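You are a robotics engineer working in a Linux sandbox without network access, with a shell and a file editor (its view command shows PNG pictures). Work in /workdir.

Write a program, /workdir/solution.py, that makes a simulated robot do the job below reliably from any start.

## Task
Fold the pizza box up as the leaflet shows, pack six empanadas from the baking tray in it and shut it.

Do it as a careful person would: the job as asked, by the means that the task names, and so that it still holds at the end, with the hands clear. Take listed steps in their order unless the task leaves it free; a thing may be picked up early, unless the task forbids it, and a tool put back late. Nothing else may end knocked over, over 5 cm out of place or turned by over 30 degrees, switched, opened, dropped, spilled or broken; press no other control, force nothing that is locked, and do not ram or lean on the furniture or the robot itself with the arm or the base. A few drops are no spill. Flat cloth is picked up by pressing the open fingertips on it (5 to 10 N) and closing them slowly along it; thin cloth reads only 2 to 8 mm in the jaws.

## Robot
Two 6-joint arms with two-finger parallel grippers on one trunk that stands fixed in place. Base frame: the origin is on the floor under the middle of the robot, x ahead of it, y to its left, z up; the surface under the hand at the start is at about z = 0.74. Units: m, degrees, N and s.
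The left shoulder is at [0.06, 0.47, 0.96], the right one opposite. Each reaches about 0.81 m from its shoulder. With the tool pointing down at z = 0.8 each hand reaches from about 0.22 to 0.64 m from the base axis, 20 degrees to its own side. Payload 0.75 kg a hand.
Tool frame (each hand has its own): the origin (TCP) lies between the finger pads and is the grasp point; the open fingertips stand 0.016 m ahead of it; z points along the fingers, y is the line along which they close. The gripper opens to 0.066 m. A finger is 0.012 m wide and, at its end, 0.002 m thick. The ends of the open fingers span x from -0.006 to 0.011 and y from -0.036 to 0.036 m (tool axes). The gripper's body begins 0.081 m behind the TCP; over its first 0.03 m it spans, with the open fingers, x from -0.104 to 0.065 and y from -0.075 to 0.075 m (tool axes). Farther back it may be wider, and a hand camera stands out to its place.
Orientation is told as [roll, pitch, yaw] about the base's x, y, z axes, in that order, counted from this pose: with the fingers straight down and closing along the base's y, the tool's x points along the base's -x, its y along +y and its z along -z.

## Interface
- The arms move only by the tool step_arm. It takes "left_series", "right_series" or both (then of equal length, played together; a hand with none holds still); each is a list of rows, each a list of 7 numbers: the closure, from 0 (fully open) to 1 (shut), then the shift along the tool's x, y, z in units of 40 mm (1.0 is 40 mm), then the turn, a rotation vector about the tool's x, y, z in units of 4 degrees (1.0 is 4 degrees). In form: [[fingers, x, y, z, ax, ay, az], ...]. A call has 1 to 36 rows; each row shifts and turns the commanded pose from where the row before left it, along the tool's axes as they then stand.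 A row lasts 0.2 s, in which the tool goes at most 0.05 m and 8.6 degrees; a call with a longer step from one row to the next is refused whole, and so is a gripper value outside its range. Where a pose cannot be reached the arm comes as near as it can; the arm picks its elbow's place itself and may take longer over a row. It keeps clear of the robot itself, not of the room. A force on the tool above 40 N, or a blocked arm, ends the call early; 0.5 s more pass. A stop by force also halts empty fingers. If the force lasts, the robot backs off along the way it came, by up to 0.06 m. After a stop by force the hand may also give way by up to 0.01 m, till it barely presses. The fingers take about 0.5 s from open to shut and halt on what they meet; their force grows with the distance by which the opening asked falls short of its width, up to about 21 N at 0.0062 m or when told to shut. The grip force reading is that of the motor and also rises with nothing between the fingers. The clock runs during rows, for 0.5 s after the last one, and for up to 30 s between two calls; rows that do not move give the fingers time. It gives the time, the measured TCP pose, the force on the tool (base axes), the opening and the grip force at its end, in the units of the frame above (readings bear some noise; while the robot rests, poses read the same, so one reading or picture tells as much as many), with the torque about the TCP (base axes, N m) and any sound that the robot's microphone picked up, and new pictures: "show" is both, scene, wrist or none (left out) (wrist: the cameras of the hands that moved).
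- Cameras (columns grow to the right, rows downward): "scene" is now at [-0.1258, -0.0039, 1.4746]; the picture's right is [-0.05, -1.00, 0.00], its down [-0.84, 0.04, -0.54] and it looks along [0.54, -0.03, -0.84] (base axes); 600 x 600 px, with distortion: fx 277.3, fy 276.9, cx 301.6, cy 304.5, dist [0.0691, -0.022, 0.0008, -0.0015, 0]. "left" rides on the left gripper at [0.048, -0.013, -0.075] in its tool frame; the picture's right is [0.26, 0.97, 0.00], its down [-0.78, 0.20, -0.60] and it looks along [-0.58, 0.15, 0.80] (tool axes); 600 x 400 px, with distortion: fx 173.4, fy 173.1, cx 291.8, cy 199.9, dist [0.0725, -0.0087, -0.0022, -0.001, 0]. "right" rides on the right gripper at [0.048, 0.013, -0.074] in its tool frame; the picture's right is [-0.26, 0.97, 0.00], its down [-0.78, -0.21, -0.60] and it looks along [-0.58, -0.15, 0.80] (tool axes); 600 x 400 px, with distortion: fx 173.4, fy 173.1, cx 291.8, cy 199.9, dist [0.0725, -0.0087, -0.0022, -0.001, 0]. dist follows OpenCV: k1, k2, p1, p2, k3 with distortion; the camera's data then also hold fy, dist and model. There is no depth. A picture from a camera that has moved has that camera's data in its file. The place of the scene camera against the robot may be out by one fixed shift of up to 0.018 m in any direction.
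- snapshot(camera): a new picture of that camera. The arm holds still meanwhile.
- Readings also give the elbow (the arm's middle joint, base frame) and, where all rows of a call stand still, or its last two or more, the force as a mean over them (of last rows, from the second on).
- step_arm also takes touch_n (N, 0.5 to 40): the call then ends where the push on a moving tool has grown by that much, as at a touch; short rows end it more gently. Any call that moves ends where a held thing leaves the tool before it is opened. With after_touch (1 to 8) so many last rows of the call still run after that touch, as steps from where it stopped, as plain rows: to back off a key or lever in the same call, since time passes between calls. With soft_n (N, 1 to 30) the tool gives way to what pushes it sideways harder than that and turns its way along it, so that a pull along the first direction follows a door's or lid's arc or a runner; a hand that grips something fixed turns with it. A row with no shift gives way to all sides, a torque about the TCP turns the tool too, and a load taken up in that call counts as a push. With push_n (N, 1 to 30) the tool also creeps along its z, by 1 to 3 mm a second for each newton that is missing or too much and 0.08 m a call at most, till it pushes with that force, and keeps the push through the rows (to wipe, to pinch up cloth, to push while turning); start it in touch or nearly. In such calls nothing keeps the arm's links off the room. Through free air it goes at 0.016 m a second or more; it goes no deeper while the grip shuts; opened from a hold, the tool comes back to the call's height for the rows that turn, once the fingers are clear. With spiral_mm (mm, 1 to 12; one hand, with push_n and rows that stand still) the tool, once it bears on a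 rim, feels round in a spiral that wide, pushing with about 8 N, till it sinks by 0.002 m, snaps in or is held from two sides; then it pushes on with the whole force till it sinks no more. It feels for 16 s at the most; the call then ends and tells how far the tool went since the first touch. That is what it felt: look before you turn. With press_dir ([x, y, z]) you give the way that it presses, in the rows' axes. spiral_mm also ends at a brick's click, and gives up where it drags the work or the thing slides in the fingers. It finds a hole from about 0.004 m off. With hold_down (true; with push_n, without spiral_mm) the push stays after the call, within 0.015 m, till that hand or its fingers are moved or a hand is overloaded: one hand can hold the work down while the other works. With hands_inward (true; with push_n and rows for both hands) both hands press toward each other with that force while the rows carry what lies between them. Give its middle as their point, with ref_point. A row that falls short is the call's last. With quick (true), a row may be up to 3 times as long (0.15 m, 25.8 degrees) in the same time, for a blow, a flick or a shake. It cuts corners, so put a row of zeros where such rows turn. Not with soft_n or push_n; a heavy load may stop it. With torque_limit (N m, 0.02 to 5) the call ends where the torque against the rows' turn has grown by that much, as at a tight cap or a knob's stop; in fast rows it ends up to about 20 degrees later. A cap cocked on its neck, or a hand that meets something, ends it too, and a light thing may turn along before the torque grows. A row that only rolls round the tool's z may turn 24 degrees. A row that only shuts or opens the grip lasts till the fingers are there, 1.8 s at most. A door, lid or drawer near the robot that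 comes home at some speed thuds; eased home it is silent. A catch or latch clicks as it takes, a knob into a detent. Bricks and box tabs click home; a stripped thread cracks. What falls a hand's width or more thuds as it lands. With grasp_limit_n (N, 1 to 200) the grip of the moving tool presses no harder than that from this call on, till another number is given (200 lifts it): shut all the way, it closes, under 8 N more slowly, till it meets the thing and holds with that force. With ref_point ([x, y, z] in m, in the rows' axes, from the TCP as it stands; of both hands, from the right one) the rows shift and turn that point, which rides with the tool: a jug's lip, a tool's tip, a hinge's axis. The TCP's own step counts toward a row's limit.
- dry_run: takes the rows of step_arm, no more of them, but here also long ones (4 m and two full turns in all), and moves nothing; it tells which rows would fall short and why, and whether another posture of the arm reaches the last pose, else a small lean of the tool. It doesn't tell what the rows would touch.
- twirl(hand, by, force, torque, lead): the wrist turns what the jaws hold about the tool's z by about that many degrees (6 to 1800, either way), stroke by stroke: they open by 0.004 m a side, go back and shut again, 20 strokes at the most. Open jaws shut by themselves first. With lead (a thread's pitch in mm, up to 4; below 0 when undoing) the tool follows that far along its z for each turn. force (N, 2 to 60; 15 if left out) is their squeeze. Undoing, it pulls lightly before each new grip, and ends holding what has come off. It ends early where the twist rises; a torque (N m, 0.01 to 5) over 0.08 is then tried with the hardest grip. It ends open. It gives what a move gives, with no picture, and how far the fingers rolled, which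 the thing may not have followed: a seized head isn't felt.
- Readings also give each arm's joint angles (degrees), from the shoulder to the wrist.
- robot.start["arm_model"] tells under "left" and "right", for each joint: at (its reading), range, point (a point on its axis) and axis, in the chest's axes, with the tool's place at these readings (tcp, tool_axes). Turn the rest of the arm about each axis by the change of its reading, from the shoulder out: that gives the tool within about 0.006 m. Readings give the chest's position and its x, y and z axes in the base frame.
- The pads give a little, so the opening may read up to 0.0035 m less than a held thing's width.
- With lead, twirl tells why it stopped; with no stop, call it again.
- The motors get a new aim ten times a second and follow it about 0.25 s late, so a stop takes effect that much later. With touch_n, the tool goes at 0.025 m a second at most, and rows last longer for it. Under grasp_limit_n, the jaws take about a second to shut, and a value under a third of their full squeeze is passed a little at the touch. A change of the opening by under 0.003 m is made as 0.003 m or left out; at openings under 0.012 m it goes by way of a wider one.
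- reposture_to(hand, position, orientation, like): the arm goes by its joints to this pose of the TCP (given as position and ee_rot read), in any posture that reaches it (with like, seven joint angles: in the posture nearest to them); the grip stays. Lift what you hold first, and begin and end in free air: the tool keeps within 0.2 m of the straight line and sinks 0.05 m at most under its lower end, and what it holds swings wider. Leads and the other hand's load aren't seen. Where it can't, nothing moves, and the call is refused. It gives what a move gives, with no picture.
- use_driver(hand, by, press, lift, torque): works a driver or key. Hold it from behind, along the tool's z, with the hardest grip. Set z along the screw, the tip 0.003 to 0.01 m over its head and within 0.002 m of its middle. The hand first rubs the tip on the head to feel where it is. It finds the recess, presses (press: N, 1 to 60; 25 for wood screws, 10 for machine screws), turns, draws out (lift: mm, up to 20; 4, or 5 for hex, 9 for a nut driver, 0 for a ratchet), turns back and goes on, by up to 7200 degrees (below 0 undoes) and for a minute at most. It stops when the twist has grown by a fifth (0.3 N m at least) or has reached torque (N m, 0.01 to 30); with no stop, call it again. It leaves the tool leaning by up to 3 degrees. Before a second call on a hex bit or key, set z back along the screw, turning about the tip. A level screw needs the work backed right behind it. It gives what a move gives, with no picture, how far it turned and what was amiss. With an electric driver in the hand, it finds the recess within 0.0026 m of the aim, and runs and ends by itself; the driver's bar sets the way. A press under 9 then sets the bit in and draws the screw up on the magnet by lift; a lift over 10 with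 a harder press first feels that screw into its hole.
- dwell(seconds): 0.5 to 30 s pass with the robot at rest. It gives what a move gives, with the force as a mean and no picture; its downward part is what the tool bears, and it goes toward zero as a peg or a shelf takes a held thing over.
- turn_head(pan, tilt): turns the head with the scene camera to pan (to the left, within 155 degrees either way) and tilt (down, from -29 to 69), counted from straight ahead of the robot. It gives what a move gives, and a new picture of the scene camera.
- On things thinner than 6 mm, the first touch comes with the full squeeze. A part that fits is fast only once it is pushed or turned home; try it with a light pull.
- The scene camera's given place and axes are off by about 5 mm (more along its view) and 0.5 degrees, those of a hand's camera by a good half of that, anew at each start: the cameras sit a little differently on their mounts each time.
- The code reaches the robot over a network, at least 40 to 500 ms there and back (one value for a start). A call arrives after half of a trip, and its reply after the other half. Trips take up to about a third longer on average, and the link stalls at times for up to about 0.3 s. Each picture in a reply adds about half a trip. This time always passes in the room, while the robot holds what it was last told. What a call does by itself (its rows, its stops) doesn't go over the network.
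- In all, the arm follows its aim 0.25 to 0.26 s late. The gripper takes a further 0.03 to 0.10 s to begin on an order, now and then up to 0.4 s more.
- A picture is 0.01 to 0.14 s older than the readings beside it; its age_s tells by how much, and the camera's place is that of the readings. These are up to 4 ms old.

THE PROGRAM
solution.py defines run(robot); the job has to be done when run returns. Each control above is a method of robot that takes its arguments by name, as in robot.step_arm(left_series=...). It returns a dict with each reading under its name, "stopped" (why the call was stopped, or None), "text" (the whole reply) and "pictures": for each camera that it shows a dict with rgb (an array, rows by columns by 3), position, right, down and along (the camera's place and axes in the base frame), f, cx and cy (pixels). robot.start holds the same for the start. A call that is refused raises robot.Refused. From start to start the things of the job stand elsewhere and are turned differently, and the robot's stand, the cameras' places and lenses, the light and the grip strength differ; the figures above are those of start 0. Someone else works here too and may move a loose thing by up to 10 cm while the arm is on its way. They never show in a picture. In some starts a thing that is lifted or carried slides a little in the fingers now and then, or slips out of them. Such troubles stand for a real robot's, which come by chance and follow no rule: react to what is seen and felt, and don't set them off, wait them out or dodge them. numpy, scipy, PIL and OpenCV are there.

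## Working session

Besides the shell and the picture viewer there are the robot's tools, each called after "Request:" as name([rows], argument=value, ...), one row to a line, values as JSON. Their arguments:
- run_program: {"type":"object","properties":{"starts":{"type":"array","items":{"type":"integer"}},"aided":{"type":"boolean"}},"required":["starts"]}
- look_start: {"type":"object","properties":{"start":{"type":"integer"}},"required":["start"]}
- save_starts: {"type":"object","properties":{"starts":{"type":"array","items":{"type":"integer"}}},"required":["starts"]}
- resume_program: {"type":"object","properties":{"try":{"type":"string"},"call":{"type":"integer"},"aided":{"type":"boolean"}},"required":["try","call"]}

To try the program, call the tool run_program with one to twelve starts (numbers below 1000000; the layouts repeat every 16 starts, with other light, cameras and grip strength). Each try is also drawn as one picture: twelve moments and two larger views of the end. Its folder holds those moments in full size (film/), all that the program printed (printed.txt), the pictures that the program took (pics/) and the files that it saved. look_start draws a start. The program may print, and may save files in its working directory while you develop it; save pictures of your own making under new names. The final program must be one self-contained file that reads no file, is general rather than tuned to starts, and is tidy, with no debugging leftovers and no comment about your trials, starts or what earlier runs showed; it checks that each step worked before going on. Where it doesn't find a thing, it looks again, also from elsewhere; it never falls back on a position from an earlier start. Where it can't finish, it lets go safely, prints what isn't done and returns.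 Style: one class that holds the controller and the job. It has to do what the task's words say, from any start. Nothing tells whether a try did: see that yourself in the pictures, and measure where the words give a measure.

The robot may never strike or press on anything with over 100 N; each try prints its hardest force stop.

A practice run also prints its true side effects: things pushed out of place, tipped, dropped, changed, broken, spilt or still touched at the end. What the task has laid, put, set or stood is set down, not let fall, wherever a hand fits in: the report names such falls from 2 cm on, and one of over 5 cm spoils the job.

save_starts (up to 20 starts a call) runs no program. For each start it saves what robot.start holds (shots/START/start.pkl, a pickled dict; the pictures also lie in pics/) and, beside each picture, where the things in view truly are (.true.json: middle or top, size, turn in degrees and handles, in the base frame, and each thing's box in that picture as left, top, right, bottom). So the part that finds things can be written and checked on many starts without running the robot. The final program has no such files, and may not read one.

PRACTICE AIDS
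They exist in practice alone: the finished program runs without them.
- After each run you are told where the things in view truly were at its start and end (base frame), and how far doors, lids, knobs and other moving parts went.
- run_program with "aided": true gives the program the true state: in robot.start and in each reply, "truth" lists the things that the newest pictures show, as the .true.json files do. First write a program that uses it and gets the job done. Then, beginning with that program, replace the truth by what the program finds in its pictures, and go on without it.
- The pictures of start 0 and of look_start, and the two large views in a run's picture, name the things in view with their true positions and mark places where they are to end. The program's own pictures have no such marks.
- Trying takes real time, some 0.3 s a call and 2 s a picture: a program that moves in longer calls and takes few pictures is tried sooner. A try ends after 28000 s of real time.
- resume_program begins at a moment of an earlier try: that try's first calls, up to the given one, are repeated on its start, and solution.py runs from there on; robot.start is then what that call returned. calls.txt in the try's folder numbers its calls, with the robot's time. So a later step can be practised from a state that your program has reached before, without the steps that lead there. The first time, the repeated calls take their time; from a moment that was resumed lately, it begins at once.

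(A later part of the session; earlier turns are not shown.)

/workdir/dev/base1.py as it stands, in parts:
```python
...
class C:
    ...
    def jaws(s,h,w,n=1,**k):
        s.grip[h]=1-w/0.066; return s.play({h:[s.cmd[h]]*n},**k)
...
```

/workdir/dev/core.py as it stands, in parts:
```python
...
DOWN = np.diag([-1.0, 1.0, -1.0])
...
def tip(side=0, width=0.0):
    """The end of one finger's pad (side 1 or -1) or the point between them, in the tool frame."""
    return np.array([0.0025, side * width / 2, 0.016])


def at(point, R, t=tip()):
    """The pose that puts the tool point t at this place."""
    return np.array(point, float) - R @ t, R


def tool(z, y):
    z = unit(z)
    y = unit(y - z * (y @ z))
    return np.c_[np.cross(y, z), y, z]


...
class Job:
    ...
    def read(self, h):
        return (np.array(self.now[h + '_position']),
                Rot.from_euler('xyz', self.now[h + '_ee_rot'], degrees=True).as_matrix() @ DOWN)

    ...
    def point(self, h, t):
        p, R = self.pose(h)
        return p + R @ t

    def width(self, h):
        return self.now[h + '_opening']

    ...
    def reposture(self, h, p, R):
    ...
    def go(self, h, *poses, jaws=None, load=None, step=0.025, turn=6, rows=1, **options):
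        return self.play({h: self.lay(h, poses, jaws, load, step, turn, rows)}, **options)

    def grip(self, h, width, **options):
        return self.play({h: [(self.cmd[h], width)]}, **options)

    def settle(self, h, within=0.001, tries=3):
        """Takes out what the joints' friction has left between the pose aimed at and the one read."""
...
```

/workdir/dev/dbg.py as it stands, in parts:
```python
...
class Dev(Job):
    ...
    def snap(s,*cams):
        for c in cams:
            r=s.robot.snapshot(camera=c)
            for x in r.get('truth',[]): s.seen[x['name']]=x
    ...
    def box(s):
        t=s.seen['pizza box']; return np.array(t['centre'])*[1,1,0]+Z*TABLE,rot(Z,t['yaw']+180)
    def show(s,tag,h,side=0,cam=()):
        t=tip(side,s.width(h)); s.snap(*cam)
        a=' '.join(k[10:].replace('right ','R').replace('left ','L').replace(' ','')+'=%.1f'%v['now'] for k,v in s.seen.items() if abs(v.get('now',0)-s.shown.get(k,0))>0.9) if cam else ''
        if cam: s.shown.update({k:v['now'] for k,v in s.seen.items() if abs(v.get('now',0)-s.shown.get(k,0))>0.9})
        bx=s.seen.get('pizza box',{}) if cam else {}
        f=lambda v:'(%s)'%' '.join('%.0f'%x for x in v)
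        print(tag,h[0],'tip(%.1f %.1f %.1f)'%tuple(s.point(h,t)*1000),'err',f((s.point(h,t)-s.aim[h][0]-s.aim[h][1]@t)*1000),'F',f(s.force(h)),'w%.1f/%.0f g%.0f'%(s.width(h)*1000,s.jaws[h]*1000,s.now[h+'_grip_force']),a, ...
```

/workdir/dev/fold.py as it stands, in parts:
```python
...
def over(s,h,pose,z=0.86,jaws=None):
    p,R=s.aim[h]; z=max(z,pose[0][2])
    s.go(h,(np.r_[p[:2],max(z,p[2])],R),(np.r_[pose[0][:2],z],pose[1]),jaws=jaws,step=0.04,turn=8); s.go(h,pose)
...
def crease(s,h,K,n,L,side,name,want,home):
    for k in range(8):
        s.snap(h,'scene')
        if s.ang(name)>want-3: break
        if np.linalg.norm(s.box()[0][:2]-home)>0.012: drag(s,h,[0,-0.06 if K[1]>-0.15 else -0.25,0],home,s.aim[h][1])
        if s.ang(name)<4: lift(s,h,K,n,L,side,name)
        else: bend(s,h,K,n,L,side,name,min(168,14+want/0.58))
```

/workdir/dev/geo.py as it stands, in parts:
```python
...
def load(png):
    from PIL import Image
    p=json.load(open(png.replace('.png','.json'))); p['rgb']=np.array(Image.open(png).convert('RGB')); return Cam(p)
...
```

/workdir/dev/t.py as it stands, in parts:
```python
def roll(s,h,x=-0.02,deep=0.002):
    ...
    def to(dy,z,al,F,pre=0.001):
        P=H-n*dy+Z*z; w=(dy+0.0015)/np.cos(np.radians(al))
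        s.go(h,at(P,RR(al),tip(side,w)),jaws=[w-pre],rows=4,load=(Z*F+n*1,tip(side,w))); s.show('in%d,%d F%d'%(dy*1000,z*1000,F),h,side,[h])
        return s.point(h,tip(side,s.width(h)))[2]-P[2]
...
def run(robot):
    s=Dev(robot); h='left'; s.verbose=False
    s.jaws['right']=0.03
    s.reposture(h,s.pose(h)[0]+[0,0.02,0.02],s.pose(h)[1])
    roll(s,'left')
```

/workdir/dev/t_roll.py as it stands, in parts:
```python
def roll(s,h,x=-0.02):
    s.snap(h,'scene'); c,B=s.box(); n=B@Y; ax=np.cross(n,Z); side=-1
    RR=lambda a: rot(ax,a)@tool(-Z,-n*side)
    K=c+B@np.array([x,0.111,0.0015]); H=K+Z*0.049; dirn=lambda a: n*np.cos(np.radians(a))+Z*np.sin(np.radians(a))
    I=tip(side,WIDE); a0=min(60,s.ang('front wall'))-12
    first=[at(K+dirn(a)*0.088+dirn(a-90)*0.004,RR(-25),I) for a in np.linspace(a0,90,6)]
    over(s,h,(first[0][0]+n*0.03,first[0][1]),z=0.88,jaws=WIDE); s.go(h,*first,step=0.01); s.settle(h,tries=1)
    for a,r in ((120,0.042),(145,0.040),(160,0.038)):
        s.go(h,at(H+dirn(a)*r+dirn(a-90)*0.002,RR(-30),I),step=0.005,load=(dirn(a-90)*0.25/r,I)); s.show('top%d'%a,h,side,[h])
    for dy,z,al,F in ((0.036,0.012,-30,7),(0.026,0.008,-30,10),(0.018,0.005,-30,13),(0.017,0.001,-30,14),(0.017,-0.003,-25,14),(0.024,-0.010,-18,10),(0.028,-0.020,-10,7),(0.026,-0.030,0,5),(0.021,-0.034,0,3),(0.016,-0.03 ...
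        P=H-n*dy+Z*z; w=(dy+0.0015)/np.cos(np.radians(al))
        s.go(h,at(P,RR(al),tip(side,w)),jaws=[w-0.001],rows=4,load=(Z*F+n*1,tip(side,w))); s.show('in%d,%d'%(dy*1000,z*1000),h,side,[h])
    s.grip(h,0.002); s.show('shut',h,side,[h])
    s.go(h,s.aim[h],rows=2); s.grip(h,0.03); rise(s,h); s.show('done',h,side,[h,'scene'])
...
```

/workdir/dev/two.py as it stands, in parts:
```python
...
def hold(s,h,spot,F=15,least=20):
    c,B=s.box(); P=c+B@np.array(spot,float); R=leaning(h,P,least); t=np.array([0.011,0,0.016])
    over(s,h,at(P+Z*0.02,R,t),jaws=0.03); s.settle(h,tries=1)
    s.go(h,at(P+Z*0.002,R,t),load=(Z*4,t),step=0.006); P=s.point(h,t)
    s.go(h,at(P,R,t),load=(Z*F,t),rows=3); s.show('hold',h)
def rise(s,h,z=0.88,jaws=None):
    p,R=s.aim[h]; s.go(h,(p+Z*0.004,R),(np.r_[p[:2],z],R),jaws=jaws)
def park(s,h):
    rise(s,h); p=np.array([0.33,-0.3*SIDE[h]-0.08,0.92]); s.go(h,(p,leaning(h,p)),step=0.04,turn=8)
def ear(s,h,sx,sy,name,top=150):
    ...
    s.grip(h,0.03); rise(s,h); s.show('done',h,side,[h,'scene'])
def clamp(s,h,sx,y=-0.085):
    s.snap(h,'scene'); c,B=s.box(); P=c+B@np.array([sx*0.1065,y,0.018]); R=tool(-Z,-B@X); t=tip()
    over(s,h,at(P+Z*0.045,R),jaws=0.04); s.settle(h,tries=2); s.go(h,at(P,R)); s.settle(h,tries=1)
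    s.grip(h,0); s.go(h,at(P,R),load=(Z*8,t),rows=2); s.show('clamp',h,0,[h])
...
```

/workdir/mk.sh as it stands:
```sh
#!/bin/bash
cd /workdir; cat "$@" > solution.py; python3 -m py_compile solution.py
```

Request:
resume_program(try="040_start0", call=571, aided=true)

```text
start 0: the program ran to its end; ended at 838 s after 55 calls; force stops 0; side effects: none; picture: runs/050_start0/film.png
truly, at the start (base frame, m): pizza box middle [0.43, -0.1, 0.741], turned -180.0 degrees; empanada middle [0.49, 0.329, 0.757], turned -161.0 degrees; pizza box inside top [0.43, -0.102, 0.743], turned -180.0 degrees; empanada middle [0.427, 0.233, 0.757], turned 10.0 degrees; empanada middle [0.407, 0.307, 0.757], turned 21.0 degrees; empanada middle [0.51, 0.255, 0.757], turned 18.0 degrees; empanada middle [0.593, 0.277, 0.757], turned -168.0 degrees; empanada middle [0.574, 0.351, 0.757], turned 8.0 degrees; pizza box right side middle [0.299, -0.1, 0.741], turned to 0.0 degrees (shut 90.0, open 0.0); baking tray middle [0.5, 0.292, 0.746], turned -75.0 degrees; pizza box right front ear middle [0.299, 0.037, 0.741], turned to -0.0 degrees (shut 90.0, open 0.0); pizza box front wall middle [0.43, 0.036, 0.741], turned to -0.0 degrees (shut 90.0, open 0.0); pizza box wall top middle [0.43, 0.064, 0.741], turned to 0.0 degrees (shut 90.0, open 0.0); pizza box inner wall middle [0.43, 0.091, 0.741], turned to 0.0 degrees (shut 90.0, open 0.0); pizza box right back ear middle [0.299, -0.236, 0.741], turned to 0.0 degrees (shut 90.0, open 0.0); pizza box back wall middle [0.43, -0.237, 0.741], turned to -0.0 degrees (shut 90.0, open 0.0)
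truly, at the end (base frame, m): pizza box middle [0.383, -0.11, 0.741], turned -179.0 degrees; empanada middle [0.49, 0.329, 0.757], turned -161.0 degrees; pizza box inside top [0.383, -0.112, 0.743], turned -179.0 degrees; empanada middle [0.427, 0.233, 0.757], turned 10.0 degrees; empanada middle [0.407, 0.307, 0.757], turned 21.0 degrees; empanada middle [0.51, 0.255, 0.757], turned 18.0 degrees; empanada middle [0.593, 0.277, 0.757], turned -168.0 degrees; empanada middle [0.574, 0.351, 0.757], turned 8.0 degrees; pizza box inner wall middle [0.381, 0.009, 0.799], turned to 39.6 degrees (shut 90.0, open 0.0); pizza box right side middle [0.276, -0.112, 0.766], turned to 88.1 degrees (shut 90.0, open 0.0); pizza box back wall middle [0.386, -0.246, 0.741], turned to -0.0 degrees (shut 90.0, open 0.0); pizza box wall top middle [0.381, 0.031, 0.783], turned to 57.4 degrees (shut 90.0, open 0.0); pizza box left side middle [0.491, -0.108, 0.766], turned to 86.3 degrees (shut 90.0, open 0.0); pizza box front wall middle [0.381, 0.017, 0.761], turned to 52.0 degrees (shut 90.0, open 0.0); pizza box right front ear middle [0.303, -0.001, 0.767], turned to 85.9 degrees (shut 90.0, open 0.0); pizza box right back ear middle [0.272, -0.247, 0.766], turned to -12.8 degrees (shut 90.0, open 0.0)
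truly, parts that move: pizza box right side turns from 90 (shut) to 0 (open) degrees: 0 at the start, 0 to 90.5 on the way, 88.1 at the end; pizza box right front ear turns from 90 (shut) to 0 (open) degrees: -0 at the start, -0 to 106.5 on the way, 85.9 at the end; pizza box front wall turns from 90 (shut) to 0 (open) degrees: -0 at the start, -0 to 91.6 on the way, 52 at the end; pizza box wall top turns from 90 (shut) to 0 (open) degrees: 0 at the start, 0 to 98.1 on the way, 57.4 at the end; pizza box inner wall turns from 90 (shut) to 0 (open) degrees: 0 at the start, 0 to 69.8 on the way, 39.6 at the end; pizza box right back ear turns from 90 (shut) to 0 (open) degrees: 0 at the start, -12.9 to 0 on the way, -12.8 at the end; pizza box back wall turns from 90 (shut) to 0 (open) degrees: -0 at the start, -0 to 0.4 on the way, -0 at the end; pizza box left side turns from 90 (shut) to 0 (open) degrees: 84.3 at the start, 83.2 to 90.5 on the way, 86.3 at the end
0/24 g6 Rside=85.6 walltop=69.9 Lside=85.6 frontwall=89.3 Rfrontear=95.8 Lfrontear=95.9 (382 -117) -179.0 
in20,2 F13 l tip(360.4 -27.8 792.8) err (-0 -1 -0) F (0 1 15) w27.0/24 g6 innerwall=21.7 Rside=86.5 walltop=73.6 Lside=86.5 (382 -117) -179.0 
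in30,0 F9 l tip(360.4 -35.0 788.8) err (-0 1 -2) F (-4 8 6) w34.6/34 g1 innerwall=19.0 Rside=88.3 walltop=81.8 Lside=88.3 frontwall=90.7 Lfrontear=95.0 (382 -117) -179.0 
in42,-2 F7 l tip(359.9 -46.3 786.7) err (-1 2 -2) F (-5 10 4) w45.8/45 g0 innerwall=17.7 walltop=83.2 Rfrontear=94.3 (382 -117) -179.0 
in48,-8 F7 l tip(359.4 -52.5 780.6) err (-2 2 -1) F (-6 11 5) w48.8/50 g0 innerwall=19.2 walltop=88.1 (382 -117) -179.0 
in45,-17 F6 l tip(359.4 -51.1 772.5) err (-1 0 -0) F (-8 12 7) w46.3/47 g1 innerwall=20.7 Rside=90.4 walltop=96.1 Lside=90.4 Lfrontear=93.6 (382 -117) -179.0 
in40,-25 F5 l tip(359.3 -47.7 768.0) err (-1 -0 3) F (-7 14 7) w42.4/41 g2 innerwall=26.3 walltop=98.1 Rfrontear=92.8 (382 -117) -179.0 
  >> ['stopped in row 4 (left hand): the held thing left the tool; the commanded pose is now the measured one']
in35,-30 F6 l tip(359.1 -36.7 759.3) err (0 0 -0) F (6 -9 1) w29.9/36 g7 innerwall=42.6 Rfrontear=90.9 Lfrontear=90.8 (383 -118) -179.0 
in29,-35 F5 l tip(360.0 -39.9 759.7) err (-1 -4 5) F (-0 0 3) w31.6/30 g5 innerwall=46.3 Rfrontear=89.8 Lfrontear=89.8 (384 -120) -179.0 
in24,-38 F6 l tip(360.8 -35.4 758.5) err (0 -4 6) F (8 -14 1) w26.3/25 g3 innerwall=54.2 (385 -121) -179.0 
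in20,-39 F8 l tip(360.9 -32.2 757.1) err (1 -5 7) F (8 -14 3) w23.0/21 g9 innerwall=59.9 (385 -121) -179.0 
sh16 l tip(360.5 -30.2 757.4) err (0 -6 9) F (10 -18 0) w21.5/16 g19 innerwall=63.2 walltop=96.2 frontwall=88.7 (384 -120) -179.0 
sh13 l tip(360.4 -29.5 757.4) err (0 -7 9) F (10 -17 0) w21.2/14 g19  (384 -120) -179.0 
sh10 l tip(359.9 -28.4 757.4) err (-0 -7 9) F (10 -16 -1) w21.1/10 g18 innerwall=65.0 walltop=94.9 (384 -119) -179.0 
sh8 l tip(359.9 -28.2 757.7) err (-0 -8 9) F (9 -14 -0) w21.1/8 g18 innerwall=66.0 (384 -119) -179.0 
sh6 l tip(359.8 -27.8 757.8) err (-0 -8 9) F (8 -16 0) w20.8/7 g18 walltop=93.6 (384 -118) -179.0 
sh4 l tip(360.0 -27.3 758.0) err (-0 -7 10) F (8 -14 1) w20.7/5 g18 innerwall=67.8 (384 -118) -179.0 
sh1 l tip(360.0 -27.1 758.2) err (-0 -7 10) F (6 -14 0) w20.5/2 g18 innerwall=68.7 walltop=92.2 (384 -118) -179.0 
done l tip(361.8 -27.6 877.5) err (1 -3 13) F (2 -1 -4) w30.0/30 g0 innerwall=39.6 Rside=88.1 walltop=57.4 Lside=86.3 frontwall=52.0 Rfrontear=85.9 (383 -110) -179.0
```

```bash
cd /workdir; python3 - <<'E'
s=open('dev/t.py').read()
a=s.index("    def to("); b=s.index("def run")
s=s[:a]+'''    def to(dy,z,al,F,pre=0.001,show=True):
        P=H-n*dy+Z*z; w=(dy+0.0015)/np.cos(np.radians(al))
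        for _ in range(2):
            if s.go(h,at(P,RR(al),tip(side,w)),jaws=[w-pre],rows=4,load=(Z*F+n*1,tip(side,w))): break
        if show: s.show('in%d,%d F%d'%(dy*1000,z*1000,F),h,side,[h])
        return s.point(h,tip(side,s.width(h)))[2]-P[2]
    for a in ((0.036,0.012,-30,7),(0.026,0.008,-30,10),(0.020,0.005,-30,12),(0.020,deep,-30,13),(0.030,0.0,-25,9),(0.042,-0.002,-20,7),(0.048,-0.008,-12,6),(0.046,-0.018,-5,6)): to(*a,show=False)
    F=7
    for dy,z in ((0.043,-0.026),(0.040,-0.034),(0.040,-0.040),(0.040,-0.044),(0.038,-0.045)):
        e=to(dy,z,0,F); F=np.clip(F+400*e-0.5,1,16)
    rise(s,'right')
    p,R=s.aim[h]
    for w in (0.032,0.026,0.02,0.014,0.008,0.002,0.002,0.002):
        s.go(h,(p,R),jaws=[w],rows=5,load=(Z*3,tip())); s.show('sh%d'%(w*1000),h,side,[h])
    s.go(h,s.aim[h],rows=2); s.grip(h,0.03); rise(s,h); s.show('done',h,side,[h,'scene'])
'''+s[b:]
s=s.replace("    roll(s,'left')","    s.load['right']=(Z*15,tip()); roll(s,'left')")
open('dev/t.py','w').write(s)
E
./mk.sh dev/core.py dev/dbg.py dev/fold.py dev/two.py dev/t.py
```

```text
(no output)
```

Request:
resume_program(try="040_start0", call=571, aided=true)

```text
start 0: the program ran to its end; ended at 841 s after 52 calls; force stops 1, the hardest at 40 N; side effects: pizza box is still touched; pizza box front is still touched; pizza box inner is still touched; picture: runs/051_start0/film.png
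truly, at the start (base frame, m): pizza box middle [0.43, -0.1, 0.741], turned -180.0 degrees; empanada middle [0.49, 0.329, 0.757], turned -161.0 degrees; pizza box inside top [0.43, -0.102, 0.743], turned -180.0 degrees; empanada middle [0.427, 0.233, 0.757], turned 10.0 degrees; empanada middle [0.407, 0.307, 0.757], turned 21.0 degrees; empanada middle [0.51, 0.255, 0.757], turned 18.0 degrees; empanada middle [0.593, 0.277, 0.757], turned -168.0 degrees; empanada middle [0.574, 0.351, 0.757], turned 8.0 degrees; pizza box right side middle [0.299, -0.1, 0.741], turned to 0.0 degrees (shut 90.0, open 0.0); baking tray middle [0.5, 0.292, 0.746], turned -75.0 degrees; pizza box right front ear middle [0.299, 0.037, 0.741], turned to -0.0 degrees (shut 90.0, open 0.0); pizza box front wall middle [0.43, 0.036, 0.741], turned to -0.0 degrees (shut 90.0, open 0.0); pizza box wall top middle [0.43, 0.064, 0.741], turned to 0.0 degrees (shut 90.0, open 0.0); pizza box inner wall middle [0.43, 0.091, 0.741], turned to 0.0 degrees (shut 90.0, open 0.0); pizza box right back ear middle [0.299, -0.236, 0.741], turned to 0.0 degrees (shut 90.0, open 0.0); pizza box back wall middle [0.43, -0.237, 0.741], turned to -0.0 degrees (shut 90.0, open 0.0)
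truly, at the end (base frame, m): pizza box middle [0.386, -0.106, 0.76], turned -178.0 degrees; pizza box inside top [0.386, -0.108, 0.762], turned -178.0 degrees; empanada middle [0.427, 0.233, 0.757], turned 10.0 degrees; empanada middle [0.407, 0.307, 0.757], turned 21.0 degrees; empanada middle [0.51, 0.255, 0.757], turned 18.0 degrees; empanada middle [0.593, 0.277, 0.757], turned -168.0 degrees; empanada middle [0.574, 0.351, 0.757], turned 8.0 degrees; pizza box inner wall middle [0.383, -0.016, 0.807], turned to 94.4 degrees (shut 90.0, open 0.0); pizza box front wall middle [0.383, 0.005, 0.796], turned to 84.6 degrees (shut 90.0, open 0.0); pizza box wall top middle [0.383, 0.002, 0.823], turned to 45.5 degrees (shut 90.0, open 0.0); pizza box right front ear middle [0.306, -0.003, 0.795], turned to 89.3 degrees (shut 90.0, open 0.0); pizza box right side middle [0.28, -0.112, 0.784], turned to 90.1 degrees (shut 90.0, open 0.0); pizza box left front ear middle [0.46, 0.002, 0.796], turned to 89.3 degrees (shut 90.0, open 0.0); pizza box back wall middle [0.39, -0.242, 0.747], turned to 2.2 degrees (shut 90.0, open 0.0); pizza box left side middle [0.493, -0.105, 0.785], turned to 89.9 degrees (shut 90.0, open 0.0); pizza box right back ear middle [0.277, -0.246, 0.77], turned to -13.2 degrees (shut 90.0, open 0.0)
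truly, parts that move: pizza box right side turns from 90 (shut) to 0 (open) degrees: 0 at the start, 0 to 90.5 on the way, 90.1 at the end; pizza box right front ear turns from 90 (shut) to 0 (open) degrees: -0 at the start, -0 to 105.9 on the way, 89.3 at the end; pizza box front wall turns from 90 (shut) to 0 (open) degrees: -0 at the start, -0 to 91.5 on the way, 84.6 at the end; pizza box wall top turns from 90 (shut) to 0 (open) degrees: 0 at the start, 0 to 98 on the way, 45.5 at the end; pizza box inner wall turns from 90 (shut) to 0 (open) degrees: 0 at the start, 0 to 95.6 on the way, 94.4 at the end; pizza box right back ear turns from 90 (shut) to 0 (open) degrees: 0 at the start, -13.2 to 0 on the way, -13.2 at the end; pizza box back wall turns from 90 (shut) to 0 (open) degrees: -0 at the start, -0.9 to 2.3 on the way, 2.2 at the end; pizza box left side turns from 90 (shut) to 0 (open) degrees: 84.3 at the start, 83.2 to 90.5 on the way, 89.9 at the end
in43,-26 F7 l tip(360.6 -48.6 765.3) err (-0 0 1) F (-7 15 7) w43.2/44 g1 innerwall=28.7 Rside=90.5 walltop=98.0 Lside=90.5 frontwall=90.6 Rfrontear=92.8 Rbackear=-12.9 Lfrontear=92.8 (382 -117) -179.0 
  >> ['stopped in row 4 (left hand): the held thing left the tool; the commanded pose is now the measured one']
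in40,-34 F6 l tip(356.0 -46.4 751.1) err (-5 0 -5) F (1 -4 -6) w41.9/40 g3 innerwall=39.0 walltop=96.6 frontwall=89.4 Rfrontear=89.6 Lfrontear=89.6 (383 -116) -179.0 
in40,-40 F4 l tip(359.8 -48.7 751.4) err (-1 -2 1) F (9 -14 -0) w41.6/40 g5 frontwall=88.1 (385 -119) -179.0 
  >> ['stopped in row 4 (left hand): the held thing left the tool; the commanded pose is now the measured one']
in40,-44 F3 l tip(360.7 -48.5 750.8) err (-0 -2 4) F (8 -12 0) w41.5/40 g2  (386 -119) -179.0 
in38,-45 F5 l tip(360.2 -46.1 746.6) err (-0 -2 1) F (3 -5 -1) w39.6/38 g2 innerwall=41.2 (386 -118) -179.0 
  >> ["right hand out of reach, approached as far as the arm can: row 2 (row 2: the arm can't take that pose from thi"]
sh32 l tip(358.7 -42.7 745.0) err (-2 0 -0) F (5 -10 -3) w36.9/32 g16 innerwall=47.2 walltop=94.4 (384 -118) -179.0 
sh26 l tip(358.4 -41.1 745.1) err (-2 1 -0) F (-2 1 -1) w35.4/26 g18 innerwall=51.4 walltop=92.6 (384 -117) -179.0 
sh20 l tip(358.6 -40.4 744.9) err (-2 1 -1) F (7 -12 -3) w33.5/20 g19 innerwall=62.9 walltop=83.9 (384 -119) -179.0 
sh14 l tip(358.5 -40.1 744.9) err (-2 1 -1) F (5 -10 -3) w32.9/14 g18 innerwall=66.5 walltop=81.2 (384 -119) -179.0 
sh8 l tip(358.4 -38.2 745.7) err (-2 2 0) F (-2 2 -1) w31.3/8 g18 innerwall=75.3 walltop=74.4 frontwall=87.0 (384 -119) -179.0 
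sh2 l tip(358.4 -37.9 745.8) err (-2 2 0) F (-1 1 -1) w30.7/2 g17 innerwall=79.0 walltop=71.5 (384 -119) -179.0 
sh2 l tip(358.5 -37.1 745.8) err (-2 2 0) F (-1 -1 -1) w29.3/2 g18 innerwall=87.3 walltop=64.9 (384 -120) -179.0 1
sh2 l tip(358.6 -36.8 745.9) err (-2 2 0) F (-1 0 -1) w28.6/2 g17 innerwall=90.4 walltop=62.4 (384 -120) -179.0 1
  >> ['stopped in row 6 (left hand): the force on the tool passed its limit at 40 N (the readings are from after the ']
done l tip(359.2 -30.3 776.0) err (0 0 0) F (0 1 -1) w35.1/30 g20 innerwall=94.4 walltop=45.5 backwall=2.3 frontwall=84.6 (386 -106) -178.0 6
```

```bash
cd /workdir; python3 - <<'E'
s=open('dev/t.py').read()
a=s.index("    F=7\n"); b=s.index("def run")
s=s[:a]+'''    for a in ((0.042,-0.026,0,7),(0.036,-0.032,0,9),(0.031,-0.038,0,12),(0.029,-0.046,0,14)): to(*a)
    p,R=s.aim[h]
    s.go(h,(p,R),rows=3,load=(Z*2,tip())); s.show('eased',h,side,[h])
    for w in (0.024,0.018,0.012,0.006,0.002,0.002,0.002):
        s.go(h,(p+n*(0.03-max(0.009,min(w+0.008,s.width(h))))/2,R),jaws=[w],rows=5,load=(Z*1,tip())); s.show('sh%d'%(w*1000),h,side,[h])
    s.go(h,s.aim[h],rows=2); s.grip(h,0.04); rise(s,h); s.show('done',h,side,[h,'scene'])
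'''+s[b:]
open('dev/t.py','w').write(s)
E
./mk.sh dev/core.py dev/dbg.py dev/fold.py dev/two.py dev/t.py
```

```text
(no output)
```

Request:
resume_program(try="040_start0", call=571, aided=true)

```text
start 0: the program ran to its end; ended at 836 s after 48 calls; force stops 0; side effects: none; picture: runs/052_start0/film.png
truly, at the start (base frame, m): pizza box middle [0.43, -0.1, 0.741], turned -180.0 degrees; empanada middle [0.49, 0.329, 0.757], turned -161.0 degrees; pizza box inside top [0.43, -0.102, 0.743], turned -180.0 degrees; empanada middle [0.427, 0.233, 0.757], turned 10.0 degrees; empanada middle [0.407, 0.307, 0.757], turned 21.0 degrees; empanada middle [0.51, 0.255, 0.757], turned 18.0 degrees; empanada middle [0.593, 0.277, 0.757], turned -168.0 degrees; empanada middle [0.574, 0.351, 0.757], turned 8.0 degrees; pizza box right side middle [0.299, -0.1, 0.741], turned to 0.0 degrees (shut 90.0, open 0.0); baking tray middle [0.5, 0.292, 0.746], turned -75.0 degrees; pizza box right front ear middle [0.299, 0.037, 0.741], turned to -0.0 degrees (shut 90.0, open 0.0); pizza box front wall middle [0.43, 0.036, 0.741], turned to -0.0 degrees (shut 90.0, open 0.0); pizza box wall top middle [0.43, 0.064, 0.741], turned to 0.0 degrees (shut 90.0, open 0.0); pizza box inner wall middle [0.43, 0.091, 0.741], turned to 0.0 degrees (shut 90.0, open 0.0); pizza box right back ear middle [0.299, -0.236, 0.741], turned to 0.0 degrees (shut 90.0, open 0.0); pizza box back wall middle [0.43, -0.237, 0.741], turned to -0.0 degrees (shut 90.0, open 0.0)
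truly, at the end (base frame, m): pizza box middle [0.385, -0.107, 0.742], turned -179.0 degrees; empanada middle [0.49, 0.329, 0.757], turned -161.0 degrees; pizza box inside top [0.385, -0.109, 0.743], turned -179.0 degrees; empanada middle [0.427, 0.233, 0.757], turned 10.0 degrees; empanada middle [0.407, 0.307, 0.757], turned 21.0 degrees; empanada middle [0.51, 0.255, 0.757], turned 18.0 degrees; empanada middle [0.593, 0.277, 0.757], turned -168.0 degrees; empanada middle [0.574, 0.351, 0.757], turned 8.0 degrees; pizza box right side middle [0.278, -0.108, 0.766], turned to 88.1 degrees (shut 90.0, open 0.0); pizza box inner wall middle [0.383, 0.009, 0.792], turned to 61.5 degrees (shut 90.0, open 0.0); pizza box back wall middle [0.387, -0.243, 0.741], turned to -0.0 degrees (shut 90.0, open 0.0); pizza box wall top middle [0.383, 0.034, 0.784], turned to 54.6 degrees (shut 90.0, open 0.0); pizza box left side middle [0.493, -0.105, 0.766], turned to 86.7 degrees (shut 90.0, open 0.0); pizza box front wall middle [0.383, 0.02, 0.761], turned to 52.1 degrees (shut 90.0, open 0.0); pizza box right front ear middle [0.305, 0.002, 0.767], turned to 85.9 degrees (shut 90.0, open 0.0); pizza box right back ear middle [0.273, -0.244, 0.766], turned to -12.8 degrees (shut 90.0, open 0.0)
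truly, parts that move: pizza box right side turns from 90 (shut) to 0 (open) degrees: 0 at the start, 0 to 90 on the way, 88.1 at the end; pizza box right front ear turns from 90 (shut) to 0 (open) degrees: -0 at the start, -0 to 107.2 on the way, 85.9 at the end; pizza box front wall turns from 90 (shut) to 0 (open) degrees: -0 at the start, -0 to 91.7 on the way, 52.1 at the end; pizza box wall top turns from 90 (shut) to 0 (open) degrees: 0 at the start, 0 to 98.2 on the way, 54.6 at the end; pizza box inner wall turns from 90 (shut) to 0 (open) degrees: 0 at the start, 0 to 109 on the way, 61.5 at the end; pizza box right back ear turns from 90 (shut) to 0 (open) degrees: 0 at the start, -12.9 to 0 on the way, -12.8 at the end; pizza box back wall turns from 90 (shut) to 0 (open) degrees: -0 at the start, -0 to 1.5 on the way, -0 at the end; pizza box left side turns from 90 (shut) to 0 (open) degrees: 84.3 at the start, 83.2 to 90 on the way, 86.7 at the end
in42,-26 F7 l tip(358.6 -48.3 765.6) err (-2 -0 1) F (-8 16 9) w42.9/42 g2 innerwall=28.8 Rside=90.0 walltop=98.2 Lside=90.0 frontwall=90.5 Rfrontear=90.0 Rbackear=-12.9 Lfrontear=90.0 (382 -117) -179.0 
  >> ['stopped in row 4 (left hand): the held thing left the tool; the commanded pose is now the measured one']
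in36,-32 F9 l tip(358.5 -41.4 756.3) err (-2 0 -2) F (4 -7 0) w36.1/36 g2 innerwall=44.4 (382 -117) -179.0 
in31,-38 F12 l tip(358.7 -37.4 751.5) err (-2 -0 -1) F (6 -11 3) w32.2/32 g3 innerwall=52.9 (382 -117) -179.0 
in29,-46 F14 l tip(358.6 -34.3 743.7) err (-2 1 -1) F (3 -5 11) w29.8/30 g2 innerwall=56.6 (382 -116) -179.0 
eased l tip(358.7 -34.7 743.7) err (-2 0 -1) F (-1 -1 -2) w29.9/30 g2 walltop=97.2 (382 -116) -179.0 
sh24 l tip(360.0 -32.4 744.2) err (-1 1 -0) F (-2 2 -1) w26.4/24 g8 innerwall=61.8 frontwall=89.2 (383 -118) -179.0 
sh18 l tip(361.0 -28.7 746.7) err (1 0 2) F (7 -12 -9) w22.2/18 g12 innerwall=76.9 walltop=86.7 (384 -118) -179.0 1
sh12 l tip(361.8 -23.1 748.4) err (1 0 4) F (9 -12 -8) w16.6/12 g17 innerwall=96.4 walltop=74.4 backwall=1.1 (385 -118) -179.0 1
sh6 l tip(362.1 -19.3 749.0) err (2 -1 5) F (11 -18 -8) w12.3/6 g13 innerwall=107.0 walltop=69.9 (385 -118) -179.0 1
sh2 l tip(361.8 -15.4 749.1) err (2 -1 5) F (11 -16 -8) w8.5/2 g21 innerwall=109.0 walltop=71.1 (385 -118) -179.0 1
sh2 l tip(361.8 -15.3 749.4) err (2 -1 5) F (10 -16 -7) w8.5/2 g21  (385 -118) -179.0 1
sh2 l tip(361.7 -15.0 749.6) err (1 -1 5) F (10 -14 -8) w8.5/2 g21  (385 -118) -179.0 1
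done l tip(362.7 -27.5 878.9) err (2 2 15) F (1 -1 -4) w39.5/40 g0 innerwall=61.5 Rside=88.1 walltop=54.6 backwall=-0.0 Lside=86.7 frontwall=52.1 Rfrontear=85.9 (385 -107) -179.0
```

```bash
cd /workdir; tail -12 runs/052_start0/calls.txt; cp dev/t.py dev/t_roll.py; cat > dev/t.py <<'E'
def run(robot):
    s=Dev(robot); h='left'; s.verbose=False
    s.jaws[h]=0.002; s.jaws['right']=0.03
    s.show('start',h,1,['left','scene'])
    p,R=s.aim[h]; t=tip()
    s.go(h,(p-Z*0.003,R),load=(Z*22,t),rows=3); s.show('down',h,0,[h])
    s.go(h,(p-Z*0.003,R),load=(Z*14,t),rows=3); s.show('down',h,0,[h])
    for w in (0.005,0.007,0.008,0.009,0.010,0.011,0.012,0.014,0.018):
        s.go(h,(p-Z*0.003,R),jaws=[w],load=(Z*14,t),rows=5); s.show('w',h,0,[h])
    s.grip(h,0.03); rise(s,h); s.show('done',h,0,[h,'scene'])
E
./mk.sh dev/core.py dev/dbg.py dev/fold.py dev/two.py dev/t.py
```

```text
608 821.8 s snapshot
609 823.9 s step_arm
610 824.3 s snapshot
611 826.4 s step_arm
612 826.8 s snapshot
613 828.9 s step_arm
614 829.3 s snapshot
615 830.8 s step_arm
616 832.1 s step_arm
617 834.2 s step_arm
618 834.5 s snapshot
619 835.1 s snapshot
```

Request:
resume_program(try="052_start0", call=614, aided=true)

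```text
start 0: the program ran to its end; ended at 863 s after 28 calls; force stops 0; side effects: none; picture: runs/053_start0/film.png
truly, at the start (base frame, m): pizza box middle [0.43, -0.1, 0.741], turned -180.0 degrees; empanada middle [0.49, 0.329, 0.757], turned -161.0 degrees; pizza box inside top [0.43, -0.102, 0.743], turned -180.0 degrees; empanada middle [0.427, 0.233, 0.757], turned 10.0 degrees; empanada middle [0.407, 0.307, 0.757], turned 21.0 degrees; empanada middle [0.51, 0.255, 0.757], turned 18.0 degrees; empanada middle [0.593, 0.277, 0.757], turned -168.0 degrees; empanada middle [0.574, 0.351, 0.757], turned 8.0 degrees; pizza box right side middle [0.299, -0.1, 0.741], turned to 0.0 degrees (shut 90.0, open 0.0); baking tray middle [0.5, 0.292, 0.746], turned -75.0 degrees; pizza box right front ear middle [0.299, 0.037, 0.741], turned to -0.0 degrees (shut 90.0, open 0.0); pizza box front wall middle [0.43, 0.036, 0.741], turned to -0.0 degrees (shut 90.0, open 0.0); pizza box wall top middle [0.43, 0.064, 0.741], turned to 0.0 degrees (shut 90.0, open 0.0); pizza box inner wall middle [0.43, 0.091, 0.741], turned to 0.0 degrees (shut 90.0, open 0.0); pizza box right back ear middle [0.299, -0.236, 0.741], turned to 0.0 degrees (shut 90.0, open 0.0); pizza box back wall middle [0.43, -0.237, 0.741], turned to -0.0 degrees (shut 90.0, open 0.0)
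truly, at the end (base frame, m): pizza box middle [0.384, -0.114, 0.742], turned -179.0 degrees; empanada middle [0.49, 0.329, 0.757], turned -161.0 degrees; pizza box inside top [0.384, -0.115, 0.743], turned -179.0 degrees; empanada middle [0.427, 0.233, 0.757], turned 10.0 degrees; empanada middle [0.407, 0.307, 0.757], turned 21.0 degrees; empanada middle [0.51, 0.255, 0.757], turned 18.0 degrees; empanada middle [0.593, 0.277, 0.757], turned -168.0 degrees; empanada middle [0.574, 0.351, 0.757], turned 8.0 degrees; pizza box right side middle [0.277, -0.115, 0.766], turned to 89.8 degrees (shut 90.0, open 0.0); pizza box back wall middle [0.386, -0.25, 0.742], turned to -0.0 degrees (shut 90.0, open 0.0); pizza box wall top middle [0.382, -0.005, 0.791], turned to 77.6 degrees (shut 90.0, open 0.0); pizza box left side middle [0.491, -0.112, 0.766], turned to 89.5 degrees (shut 90.0, open 0.0); pizza box inner wall middle [0.382, -0.009, 0.768], turned to 101.3 degrees (shut 90.0, open 0.0); pizza box front wall middle [0.382, -0.002, 0.766], turned to 89.6 degrees (shut 90.0, open 0.0); pizza box right front ear middle [0.305, -0.007, 0.766], turned to 89.6 degrees (shut 90.0, open 0.0); pizza box right back ear middle [0.274, -0.251, 0.766], turned to -12.8 degrees (shut 90.0, open 0.0)
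truly, parts that move: pizza box right side turns from 90 (shut) to 0 (open) degrees: 0 at the start, 0 to 90 on the way, 89.8 at the end; pizza box right front ear turns from 90 (shut) to 0 (open) degrees: -0 at the start, -0 to 107.2 on the way, 89.6 at the end; pizza box front wall turns from 90 (shut) to 0 (open) degrees: -0 at the start, -0 to 91.7 on the way, 89.6 at the end; pizza box wall top turns from 90 (shut) to 0 (open) degrees: 0 at the start, 0 to 98.2 on the way, 77.6 at the end; pizza box inner wall turns from 90 (shut) to 0 (open) degrees: 0 at the start, 0 to 109 on the way, 101.3 at the end; pizza box right back ear turns from 90 (shut) to 0 (open) degrees: 0 at the start, -12.9 to 0 on the way, -12.8 at the end; pizza box back wall turns from 90 (shut) to 0 (open) degrees: -0 at the start, -0 to 1.5 on the way, -0 at the end; pizza box left side turns from 90 (shut) to 0 (open) degrees: 84.3 at the start, 83.2 to 90 on the way, 89.5 at the end
start l tip(361.5 -6.3 749.8) err (0 0 0) F (9 -14 -8) w8.5/2 g21 frontwall=89.9 innerwall=109.0 walltop=71.1 Rfrontear=89.6 Rside=89.9 Lfrontear=89.6 Lside=89.7 backwall=1.5 Rbackear=-12.8 (385 -118) -179.0 1
down l tip(359.9 -7.3 744.3) err (-2 3 -3) F (6 -10 12) w8.5/2 g21 innerwall=106.0 walltop=74.3 backwall=0.0 (383 -115) -179.0 
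down l tip(359.5 -7.0 744.2) err (-2 4 -3) F (-6 8 -0) w8.5/2 g21  (383 -114) -179.0 
w l tip(359.3 -6.7 744.5) err (-2 4 -2) F (-6 8 0) w8.6/5 g13  (383 -114) -179.0 
w l tip(360.3 -6.7 744.5) err (-1 4 -2) F (-2 2 0) w8.8/7 g7  (384 -114) -179.0 
w l tip(360.4 -6.7 744.6) err (-1 4 -2) F (-2 3 -0) w9.1/8 g5  (384 -114) -179.0 
w l tip(360.5 -6.8 744.8) err (-1 4 -2) F (-2 3 0) w9.7/9 g2 innerwall=103.0 walltop=76.7 (384 -114) -179.0 
w l tip(360.5 -6.8 744.9) err (-1 4 -2) F (-1 3 -1) w9.7/10 g2  (384 -114) -179.0 
w l tip(360.8 -7.0 745.0) err (-1 4 -2) F (-3 4 1) w10.8/11 g0 innerwall=101.8 (384 -114) -179.0 
w l tip(360.6 -7.1 744.9) err (-1 3 -2) F (-2 3 0) w10.8/12 g0  (384 -114) -179.0 
w l tip(360.7 -7.2 744.9) err (-1 3 -2) F (-2 4 1) w13.8/14 g0  (384 -114) -179.0 
w l tip(360.8 -7.3 745.0) err (-1 3 -2) F (-3 3 1) w16.8/18 g0  (384 -114) -179.0 
done l tip(365.1 -14.9 890.9) err (3 -4 27) F (1 -1 -5) w29.8/30 g0  (384 -114) -179.0
```

```bash
cd /workdir; tail -2 runs/053_start0/calls.txt; cat > dev/t.py <<'E'
def seat(s,h,F=28):
    s.snap(h,'scene'); c,B=s.box(); P=c+B@np.array([0,0.106,0.053]); R=tool(-Z,B@X); t=tip()
    over(s,h,at(P+Z*0.015,R),jaws=0.05); s.settle(h,tries=2)
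    s.go(h,at(P,R),load=(Z*5,t),step=0.005); s.show('touch',h,0,[h]); P=s.point(h,t)
    for f in (12,20,F):
        s.go(h,at(P-Z*0.001,R),load=(Z*f,t),rows=3); s.show('press',h,0,[h])
    rise(s,h); s.show('done',h,0,[h,'scene'])
def run(robot):
    s=Dev(robot); h='left'; s.verbose=False
    s.reposture('right',[0.38,-0.3,0.9],DOWN)
    s.reposture(h,[0.36,0.02,0.88],DOWN)
    seat(s,h)
E
./mk.sh dev/core.py dev/dbg.py dev/fold.py dev/two.py dev/t.py
```

```text
641 862.4 s snapshot
642 863.0 s snapshot
```

Request:
resume_program(try="053_start0", call=642, aided=true)

```text
start 0: the program ran to its end; ended at 887 s after 19 calls; force stops 0; side effects: none; picture: runs/054_start0/film.png
truly, at the start (base frame, m): pizza box middle [0.43, -0.1, 0.741], turned -180.0 degrees; empanada middle [0.49, 0.329, 0.757], turned -161.0 degrees; pizza box inside top [0.43, -0.102, 0.743], turned -180.0 degrees; empanada middle [0.427, 0.233, 0.757], turned 10.0 degrees; empanada middle [0.407, 0.307, 0.757], turned 21.0 degrees; empanada middle [0.51, 0.255, 0.757], turned 18.0 degrees; empanada middle [0.593, 0.277, 0.757], turned -168.0 degrees; empanada middle [0.574, 0.351, 0.757], turned 8.0 degrees; pizza box right side middle [0.299, -0.1, 0.741], turned to 0.0 degrees (shut 90.0, open 0.0); baking tray middle [0.5, 0.292, 0.746], turned -75.0 degrees; pizza box right front ear middle [0.299, 0.037, 0.741], turned to -0.0 degrees (shut 90.0, open 0.0); pizza box front wall middle [0.43, 0.036, 0.741], turned to -0.0 degrees (shut 90.0, open 0.0); pizza box wall top middle [0.43, 0.064, 0.741], turned to 0.0 degrees (shut 90.0, open 0.0); pizza box inner wall middle [0.43, 0.091, 0.741], turned to 0.0 degrees (shut 90.0, open 0.0); pizza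 box right back ear middle [0.299, -0.236, 0.741], turned to 0.0 degrees (shut 90.0, open 0.0); pizza box back wall middle [0.43, -0.237, 0.741], turned to -0.0 degrees (shut 90.0, open 0.0)
truly, at the end (base frame, m): pizza box middle [0.382, -0.117, 0.742], turned -179.0 degrees; empanada middle [0.49, 0.329, 0.757], turned -161.0 degrees; pizza box inside top [0.382, -0.118, 0.743], turned -179.0 degrees; empanada middle [0.427, 0.233, 0.757], turned 10.0 degrees; empanada middle [0.407, 0.307, 0.757], turned 21.0 degrees; empanada middle [0.51, 0.255, 0.757], turned 18.0 degrees; pizza box wall top middle [0.38, -0.008, 0.791], turned to 89.5 degrees (shut 90.0, open 0.0); pizza box inner wall middle [0.38, -0.012, 0.767], turned to 89.7 degrees (shut 90.0, open 0.0); pizza box front wall middle [0.38, -0.005, 0.766], turned to 89.4 degrees (shut 90.0, open 0.0); pizza box left front ear middle [0.458, -0.007, 0.766], turned to 89.6 degrees (shut 90.0, open 0.0); pizza box back wall middle [0.385, -0.253, 0.742], turned to -0.2 degrees (shut 90.0, open 0.0); pizza box right back ear middle [0.272, -0.254, 0.766], turned to -12.8 degrees (shut 90.0, open 0.0); pizza box lid middle [0.387, -0.384, 0.741], turned to 0.1 degrees (shut 90.0, open 0.0); pizza box left back ear middle [0.497, -0.25, 0.766], turned to -10.9 degrees (shut 90.0, open 0.0); pizza box right side middle [0.276, -0.119, 0.766], turned to 89.8 degrees (shut 90.0, open 0.0); pizza box left side middle [0.489, -0.115, 0.766], turned to 89.2 degrees (shut 90.0, open 0.0)
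truly, parts that move: pizza box right side turns from 90 (shut) to 0 (open) degrees: 0 at the start, 0 to 89.9 on the way, 89.8 at the end; pizza box right front ear turns from 90 (shut) to 0 (open) degrees: -0 at the start, -0 to 90 on the way, 89.6 at the end; pizza box front wall turns from 90 (shut) to 0 (open) degrees: -0 at the start, -0 to 90.5 on the way, 89.4 at the end; pizza box wall top turns from 90 (shut) to 0 (open) degrees: 0 at the start, 0 to 89.5 on the way, 89.5 at the end; pizza box inner wall turns from 90 (shut) to 0 (open) degrees: 0 at the start, 0 to 109 on the way, 89.7 at the end; pizza box right back ear turns from 90 (shut) to 0 (open) degrees: 0 at the start, -12.8 to 0 on the way, -12.8 at the end; pizza box back wall turns from 90 (shut) to 0 (open) degrees: -0 at the start, -0.2 to 1.5 on the way, -0.2 at the end; pizza box left side turns from 90 (shut) to 0 (open) degrees: 89.7 at the start, 89 to 89.7 on the way, 89.2 at the end
  >> ['heard: click, click']
touch l tip(380.2 -11.8 793.5) err (-1 1 1) F (-4 5 9) w49.4/50 g0 walltop=82.1 frontwall=90.5 innerwall=97.0 Rfrontear=90.0 Rbackear=-12.8 Lbackear=-11.0 Rside=89.8 Lside=89.0 (383 -119) -179.0 
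press l tip(380.3 -11.7 793.5) err (0 0 1) F (7 -10 12) w49.4/50 g0  (383 -119) -179.0 
press l tip(380.4 -11.4 793.3) err (0 0 1) F (-3 4 16) w49.4/50 g0 walltop=84.4 innerwall=94.7 (383 -119) -179.0 
press l tip(380.5 -11.2 792.9) err (0 1 0) F (-7 8 22) w49.4/50 g0 walltop=88.9 innerwall=90.2 (383 -119) -179.0 
done l tip(381.6 -12.9 865.0) err (1 -1 1) F (1 -0 -4) w49.8/50 g0 frontwall=89.4 (382 -117) -179.0
```

```bash
cd /workdir; tail -1 runs/054_start0/calls.txt; python3 - <<'E'
s=open('dev/two.py').read()
a=s.index('def roll'); b=s.index('def clamp')
r=open('dev/t_roll.py').read(); r=r[:r.index('def run')]
t=open('dev/t.py').read(); t=t[:t.index('def run')]
open('dev/two.py','w').write(s[:a]+r+t+s[b:])
E
cat > dev/t.py <<'E'
def run(robot):
    s=Dev(robot); h='right'; s.verbose=False
    s.reposture('right',[0.38,-0.3,0.9],DOWN)
    s.reposture('left',[0.36,0.05,0.88],DOWN)
    s.show('start',h,0,['left','right','scene'])
    hold(s,'left',[0,0.05,0],F=15,least=30)
    ear(s,h,1,-1,'left back ear',162)
    ear(s,h,-1,-1,'right back ear',162)
    park(s,'left')
    home=np.array([0.40,-0.11])
    crease(s,h,[0,-0.372,0],-Y,0.042,1,'lid flap',85,home)
    crease(s,h,[-0.101,-0.27,0],-X,0.042,-1,'right lid wing',76,home)
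    crease(s,h,[0.101,-0.27,0],X,0.042,1,'left lid wing',76,home)
    s.show('end',h,0,[h,'scene'])
E
sed -i 's/min(168,14+want\/0.58)/min(149,12+want\/0.62)/' dev/fold.py
./mk.sh dev/core.py dev/dbg.py dev/fold.py dev/two.py dev/t.py
```

```text
661 886.9 s snapshot
```

Request:
resume_program(try="054_start0", call=661, aided=true)

```text
start 0: the program crashed; ended at 942 s after 38 calls; force stops 0; side effects: none; picture: runs/055_start0/film.png
truly, at the start (base frame, m): pizza box middle [0.43, -0.1, 0.741], turned -180.0 degrees; empanada middle [0.49, 0.329, 0.757], turned -161.0 degrees; pizza box inside top [0.43, -0.102, 0.743], turned -180.0 degrees; empanada middle [0.427, 0.233, 0.757], turned 10.0 degrees; empanada middle [0.407, 0.307, 0.757], turned 21.0 degrees; empanada middle [0.51, 0.255, 0.757], turned 18.0 degrees; empanada middle [0.593, 0.277, 0.757], turned -168.0 degrees; empanada middle [0.574, 0.351, 0.757], turned 8.0 degrees; pizza box right side middle [0.299, -0.1, 0.741], turned to 0.0 degrees (shut 90.0, open 0.0); baking tray middle [0.5, 0.292, 0.746], turned -75.0 degrees; pizza box right front ear middle [0.299, 0.037, 0.741], turned to -0.0 degrees (shut 90.0, open 0.0); pizza box front wall middle [0.43, 0.036, 0.741], turned to -0.0 degrees (shut 90.0, open 0.0); pizza box wall top middle [0.43, 0.064, 0.741], turned to 0.0 degrees (shut 90.0, open 0.0); pizza box inner wall middle [0.43, 0.091, 0.741], turned to 0.0 degrees (shut 90.0, open 0.0); pizza box right back ear middle [0.299, -0.236, 0.741], turned to 0.0 degrees (shut 90.0, open 0.0); pizza box back wall middle [0.43, -0.237, 0.741], turned to -0.0 degrees (shut 90.0, open 0.0)
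truly, at the end (base frame, m): pizza box middle [0.382, -0.108, 0.741], turned -178.0 degrees; empanada middle [0.49, 0.329, 0.757], turned -161.0 degrees; pizza box inside top [0.382, -0.11, 0.743], turned -178.0 degrees; empanada middle [0.427, 0.233, 0.757], turned 10.0 degrees; empanada middle [0.407, 0.307, 0.757], turned 21.0 degrees; empanada middle [0.51, 0.255, 0.757], turned 18.0 degrees; empanada middle [0.593, 0.277, 0.757], turned -168.0 degrees; empanada middle [0.574, 0.351, 0.757], turned 8.0 degrees; pizza box right back ear middle [0.307, -0.217, 0.766], turned to 95.0 degrees (shut 90.0, open 0.0); pizza box back wall middle [0.387, -0.244, 0.742], turned to 0.0 degrees (shut 90.0, open 0.0); pizza box right side middle [0.275, -0.112, 0.766], turned to 90.1 degrees (shut 90.0, open 0.0); pizza box left back ear middle [0.464, -0.213, 0.766], turned to 89.4 degrees (shut 90.0, open 0.0); pizza box right lid wing middle [0.27, -0.383, 0.742], turned to 0.2 degrees (shut 90.0, open 0.0); pizza box lid middle [0.391, -0.375, 0.742], turned to -0.0 degrees (shut 90.0, open 0.0); pizza box left side middle [0.488, -0.104, 0.766], turned to 90.7 degrees (shut 90.0, open 0.0); pizza box right front ear middle [0.301, -0.002, 0.766], turned to 89.6 degrees (shut 90.0, open 0.0)
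truly, parts that move: pizza box right side turns from 90 (shut) to 0 (open) degrees: 0 at the start, 0 to 90.1 on the way, 90.1 at the end; pizza box right front ear turns from 90 (shut) to 0 (open) degrees: -0 at the start, -0 to 90 on the way, 89.6 at the end; pizza box front wall turns from 90 (shut) to 0 (open) degrees: -0 at the start, -0 to 90.5 on the way, 89.4 at the end; pizza box wall top turns from 90 (shut) to 0 (open) degrees: 0 at the start, 0 to 92 on the way, 91.9 at the end; pizza box inner wall turns from 90 (shut) to 0 (open) degrees: 0 at the start, 0 to 101.3 on the way, 87.2 at the end; pizza box right back ear turns from 90 (shut) to 0 (open) degrees: 0 at the start, -12.8 to 171.4 on the way, 95 at the end; pizza box back wall turns from 90 (shut) to 0 (open) degrees: -0 at the start, -0.2 to -0 on the way, 0 at the end; pizza box left side turns from 90 (shut) to 0 (open) degrees: 89.5 at the start, 89 to 90.7 on the way, 90.7 at the end
start r tip(372.8 -301.4 875.4) err (0 -0 0) F (1 1 -2) w30.0/30 g0 walltop=89.5 frontwall=89.4 innerwall=89.7 Rfrontear=89.6 Rbackear=-12.8 Lbackear=-10.9 Lfrontear=89.6 (382 -117) -179.0 
hold l tip(388.6 -75.9 750.8) err (-1 -1 -2) F (-8 8 19) w29.4/30 g0 
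ear r tip(472.1 -191.4 769.4) err (1 1 0) F (3 -0 4) w0.0/0 g16 walltop=92.0 innerwall=87.2 Lbackear=161.5 Lside=90.7 Rside=89.8 (384 -115) -178.0 
ear done r tip(459.1 -233.3 831.3) err (1 3 -2) F (-1 0 -5) w0.0/0 g16 Lbackear=89.4 (384 -115) -178.0 
ear r tip(304.6 -193.0 769.1) err (1 1 -0) F (7 4 -4) w0.0/0 g17 Rbackear=171.4 (384 -115) -178.0 
ear done r tip(318.2 -235.7 832.6) err (-1 1 -1) F (-1 0 -5) w0.0/0 g16 Rbackear=95.0 (384 -115) -178.0 
Traceback (most recent call last):
  File "solution.py", line 416, in run
    crease(s,h,[0,-0.372,0],-Y,0.042,1,'lid flap',85,home)
    ~~~~~~^^^^^^^^^^^^^^^^^^^^^^^^^^^^^^^^^^^^^^^^^^^^^^^^
  File "solution.py", line 333, in crease
    if s.ang(name)>want-3: break
       ~~~~~^^^^^^
  File "solution.py", line 241, in ang
    def ang(s,n): return s.seen['pizza box '+n]['now']
                         ~~~~~~^^^^^^^^^^^^^^^^
KeyError: 'pizza box lid flap'
```

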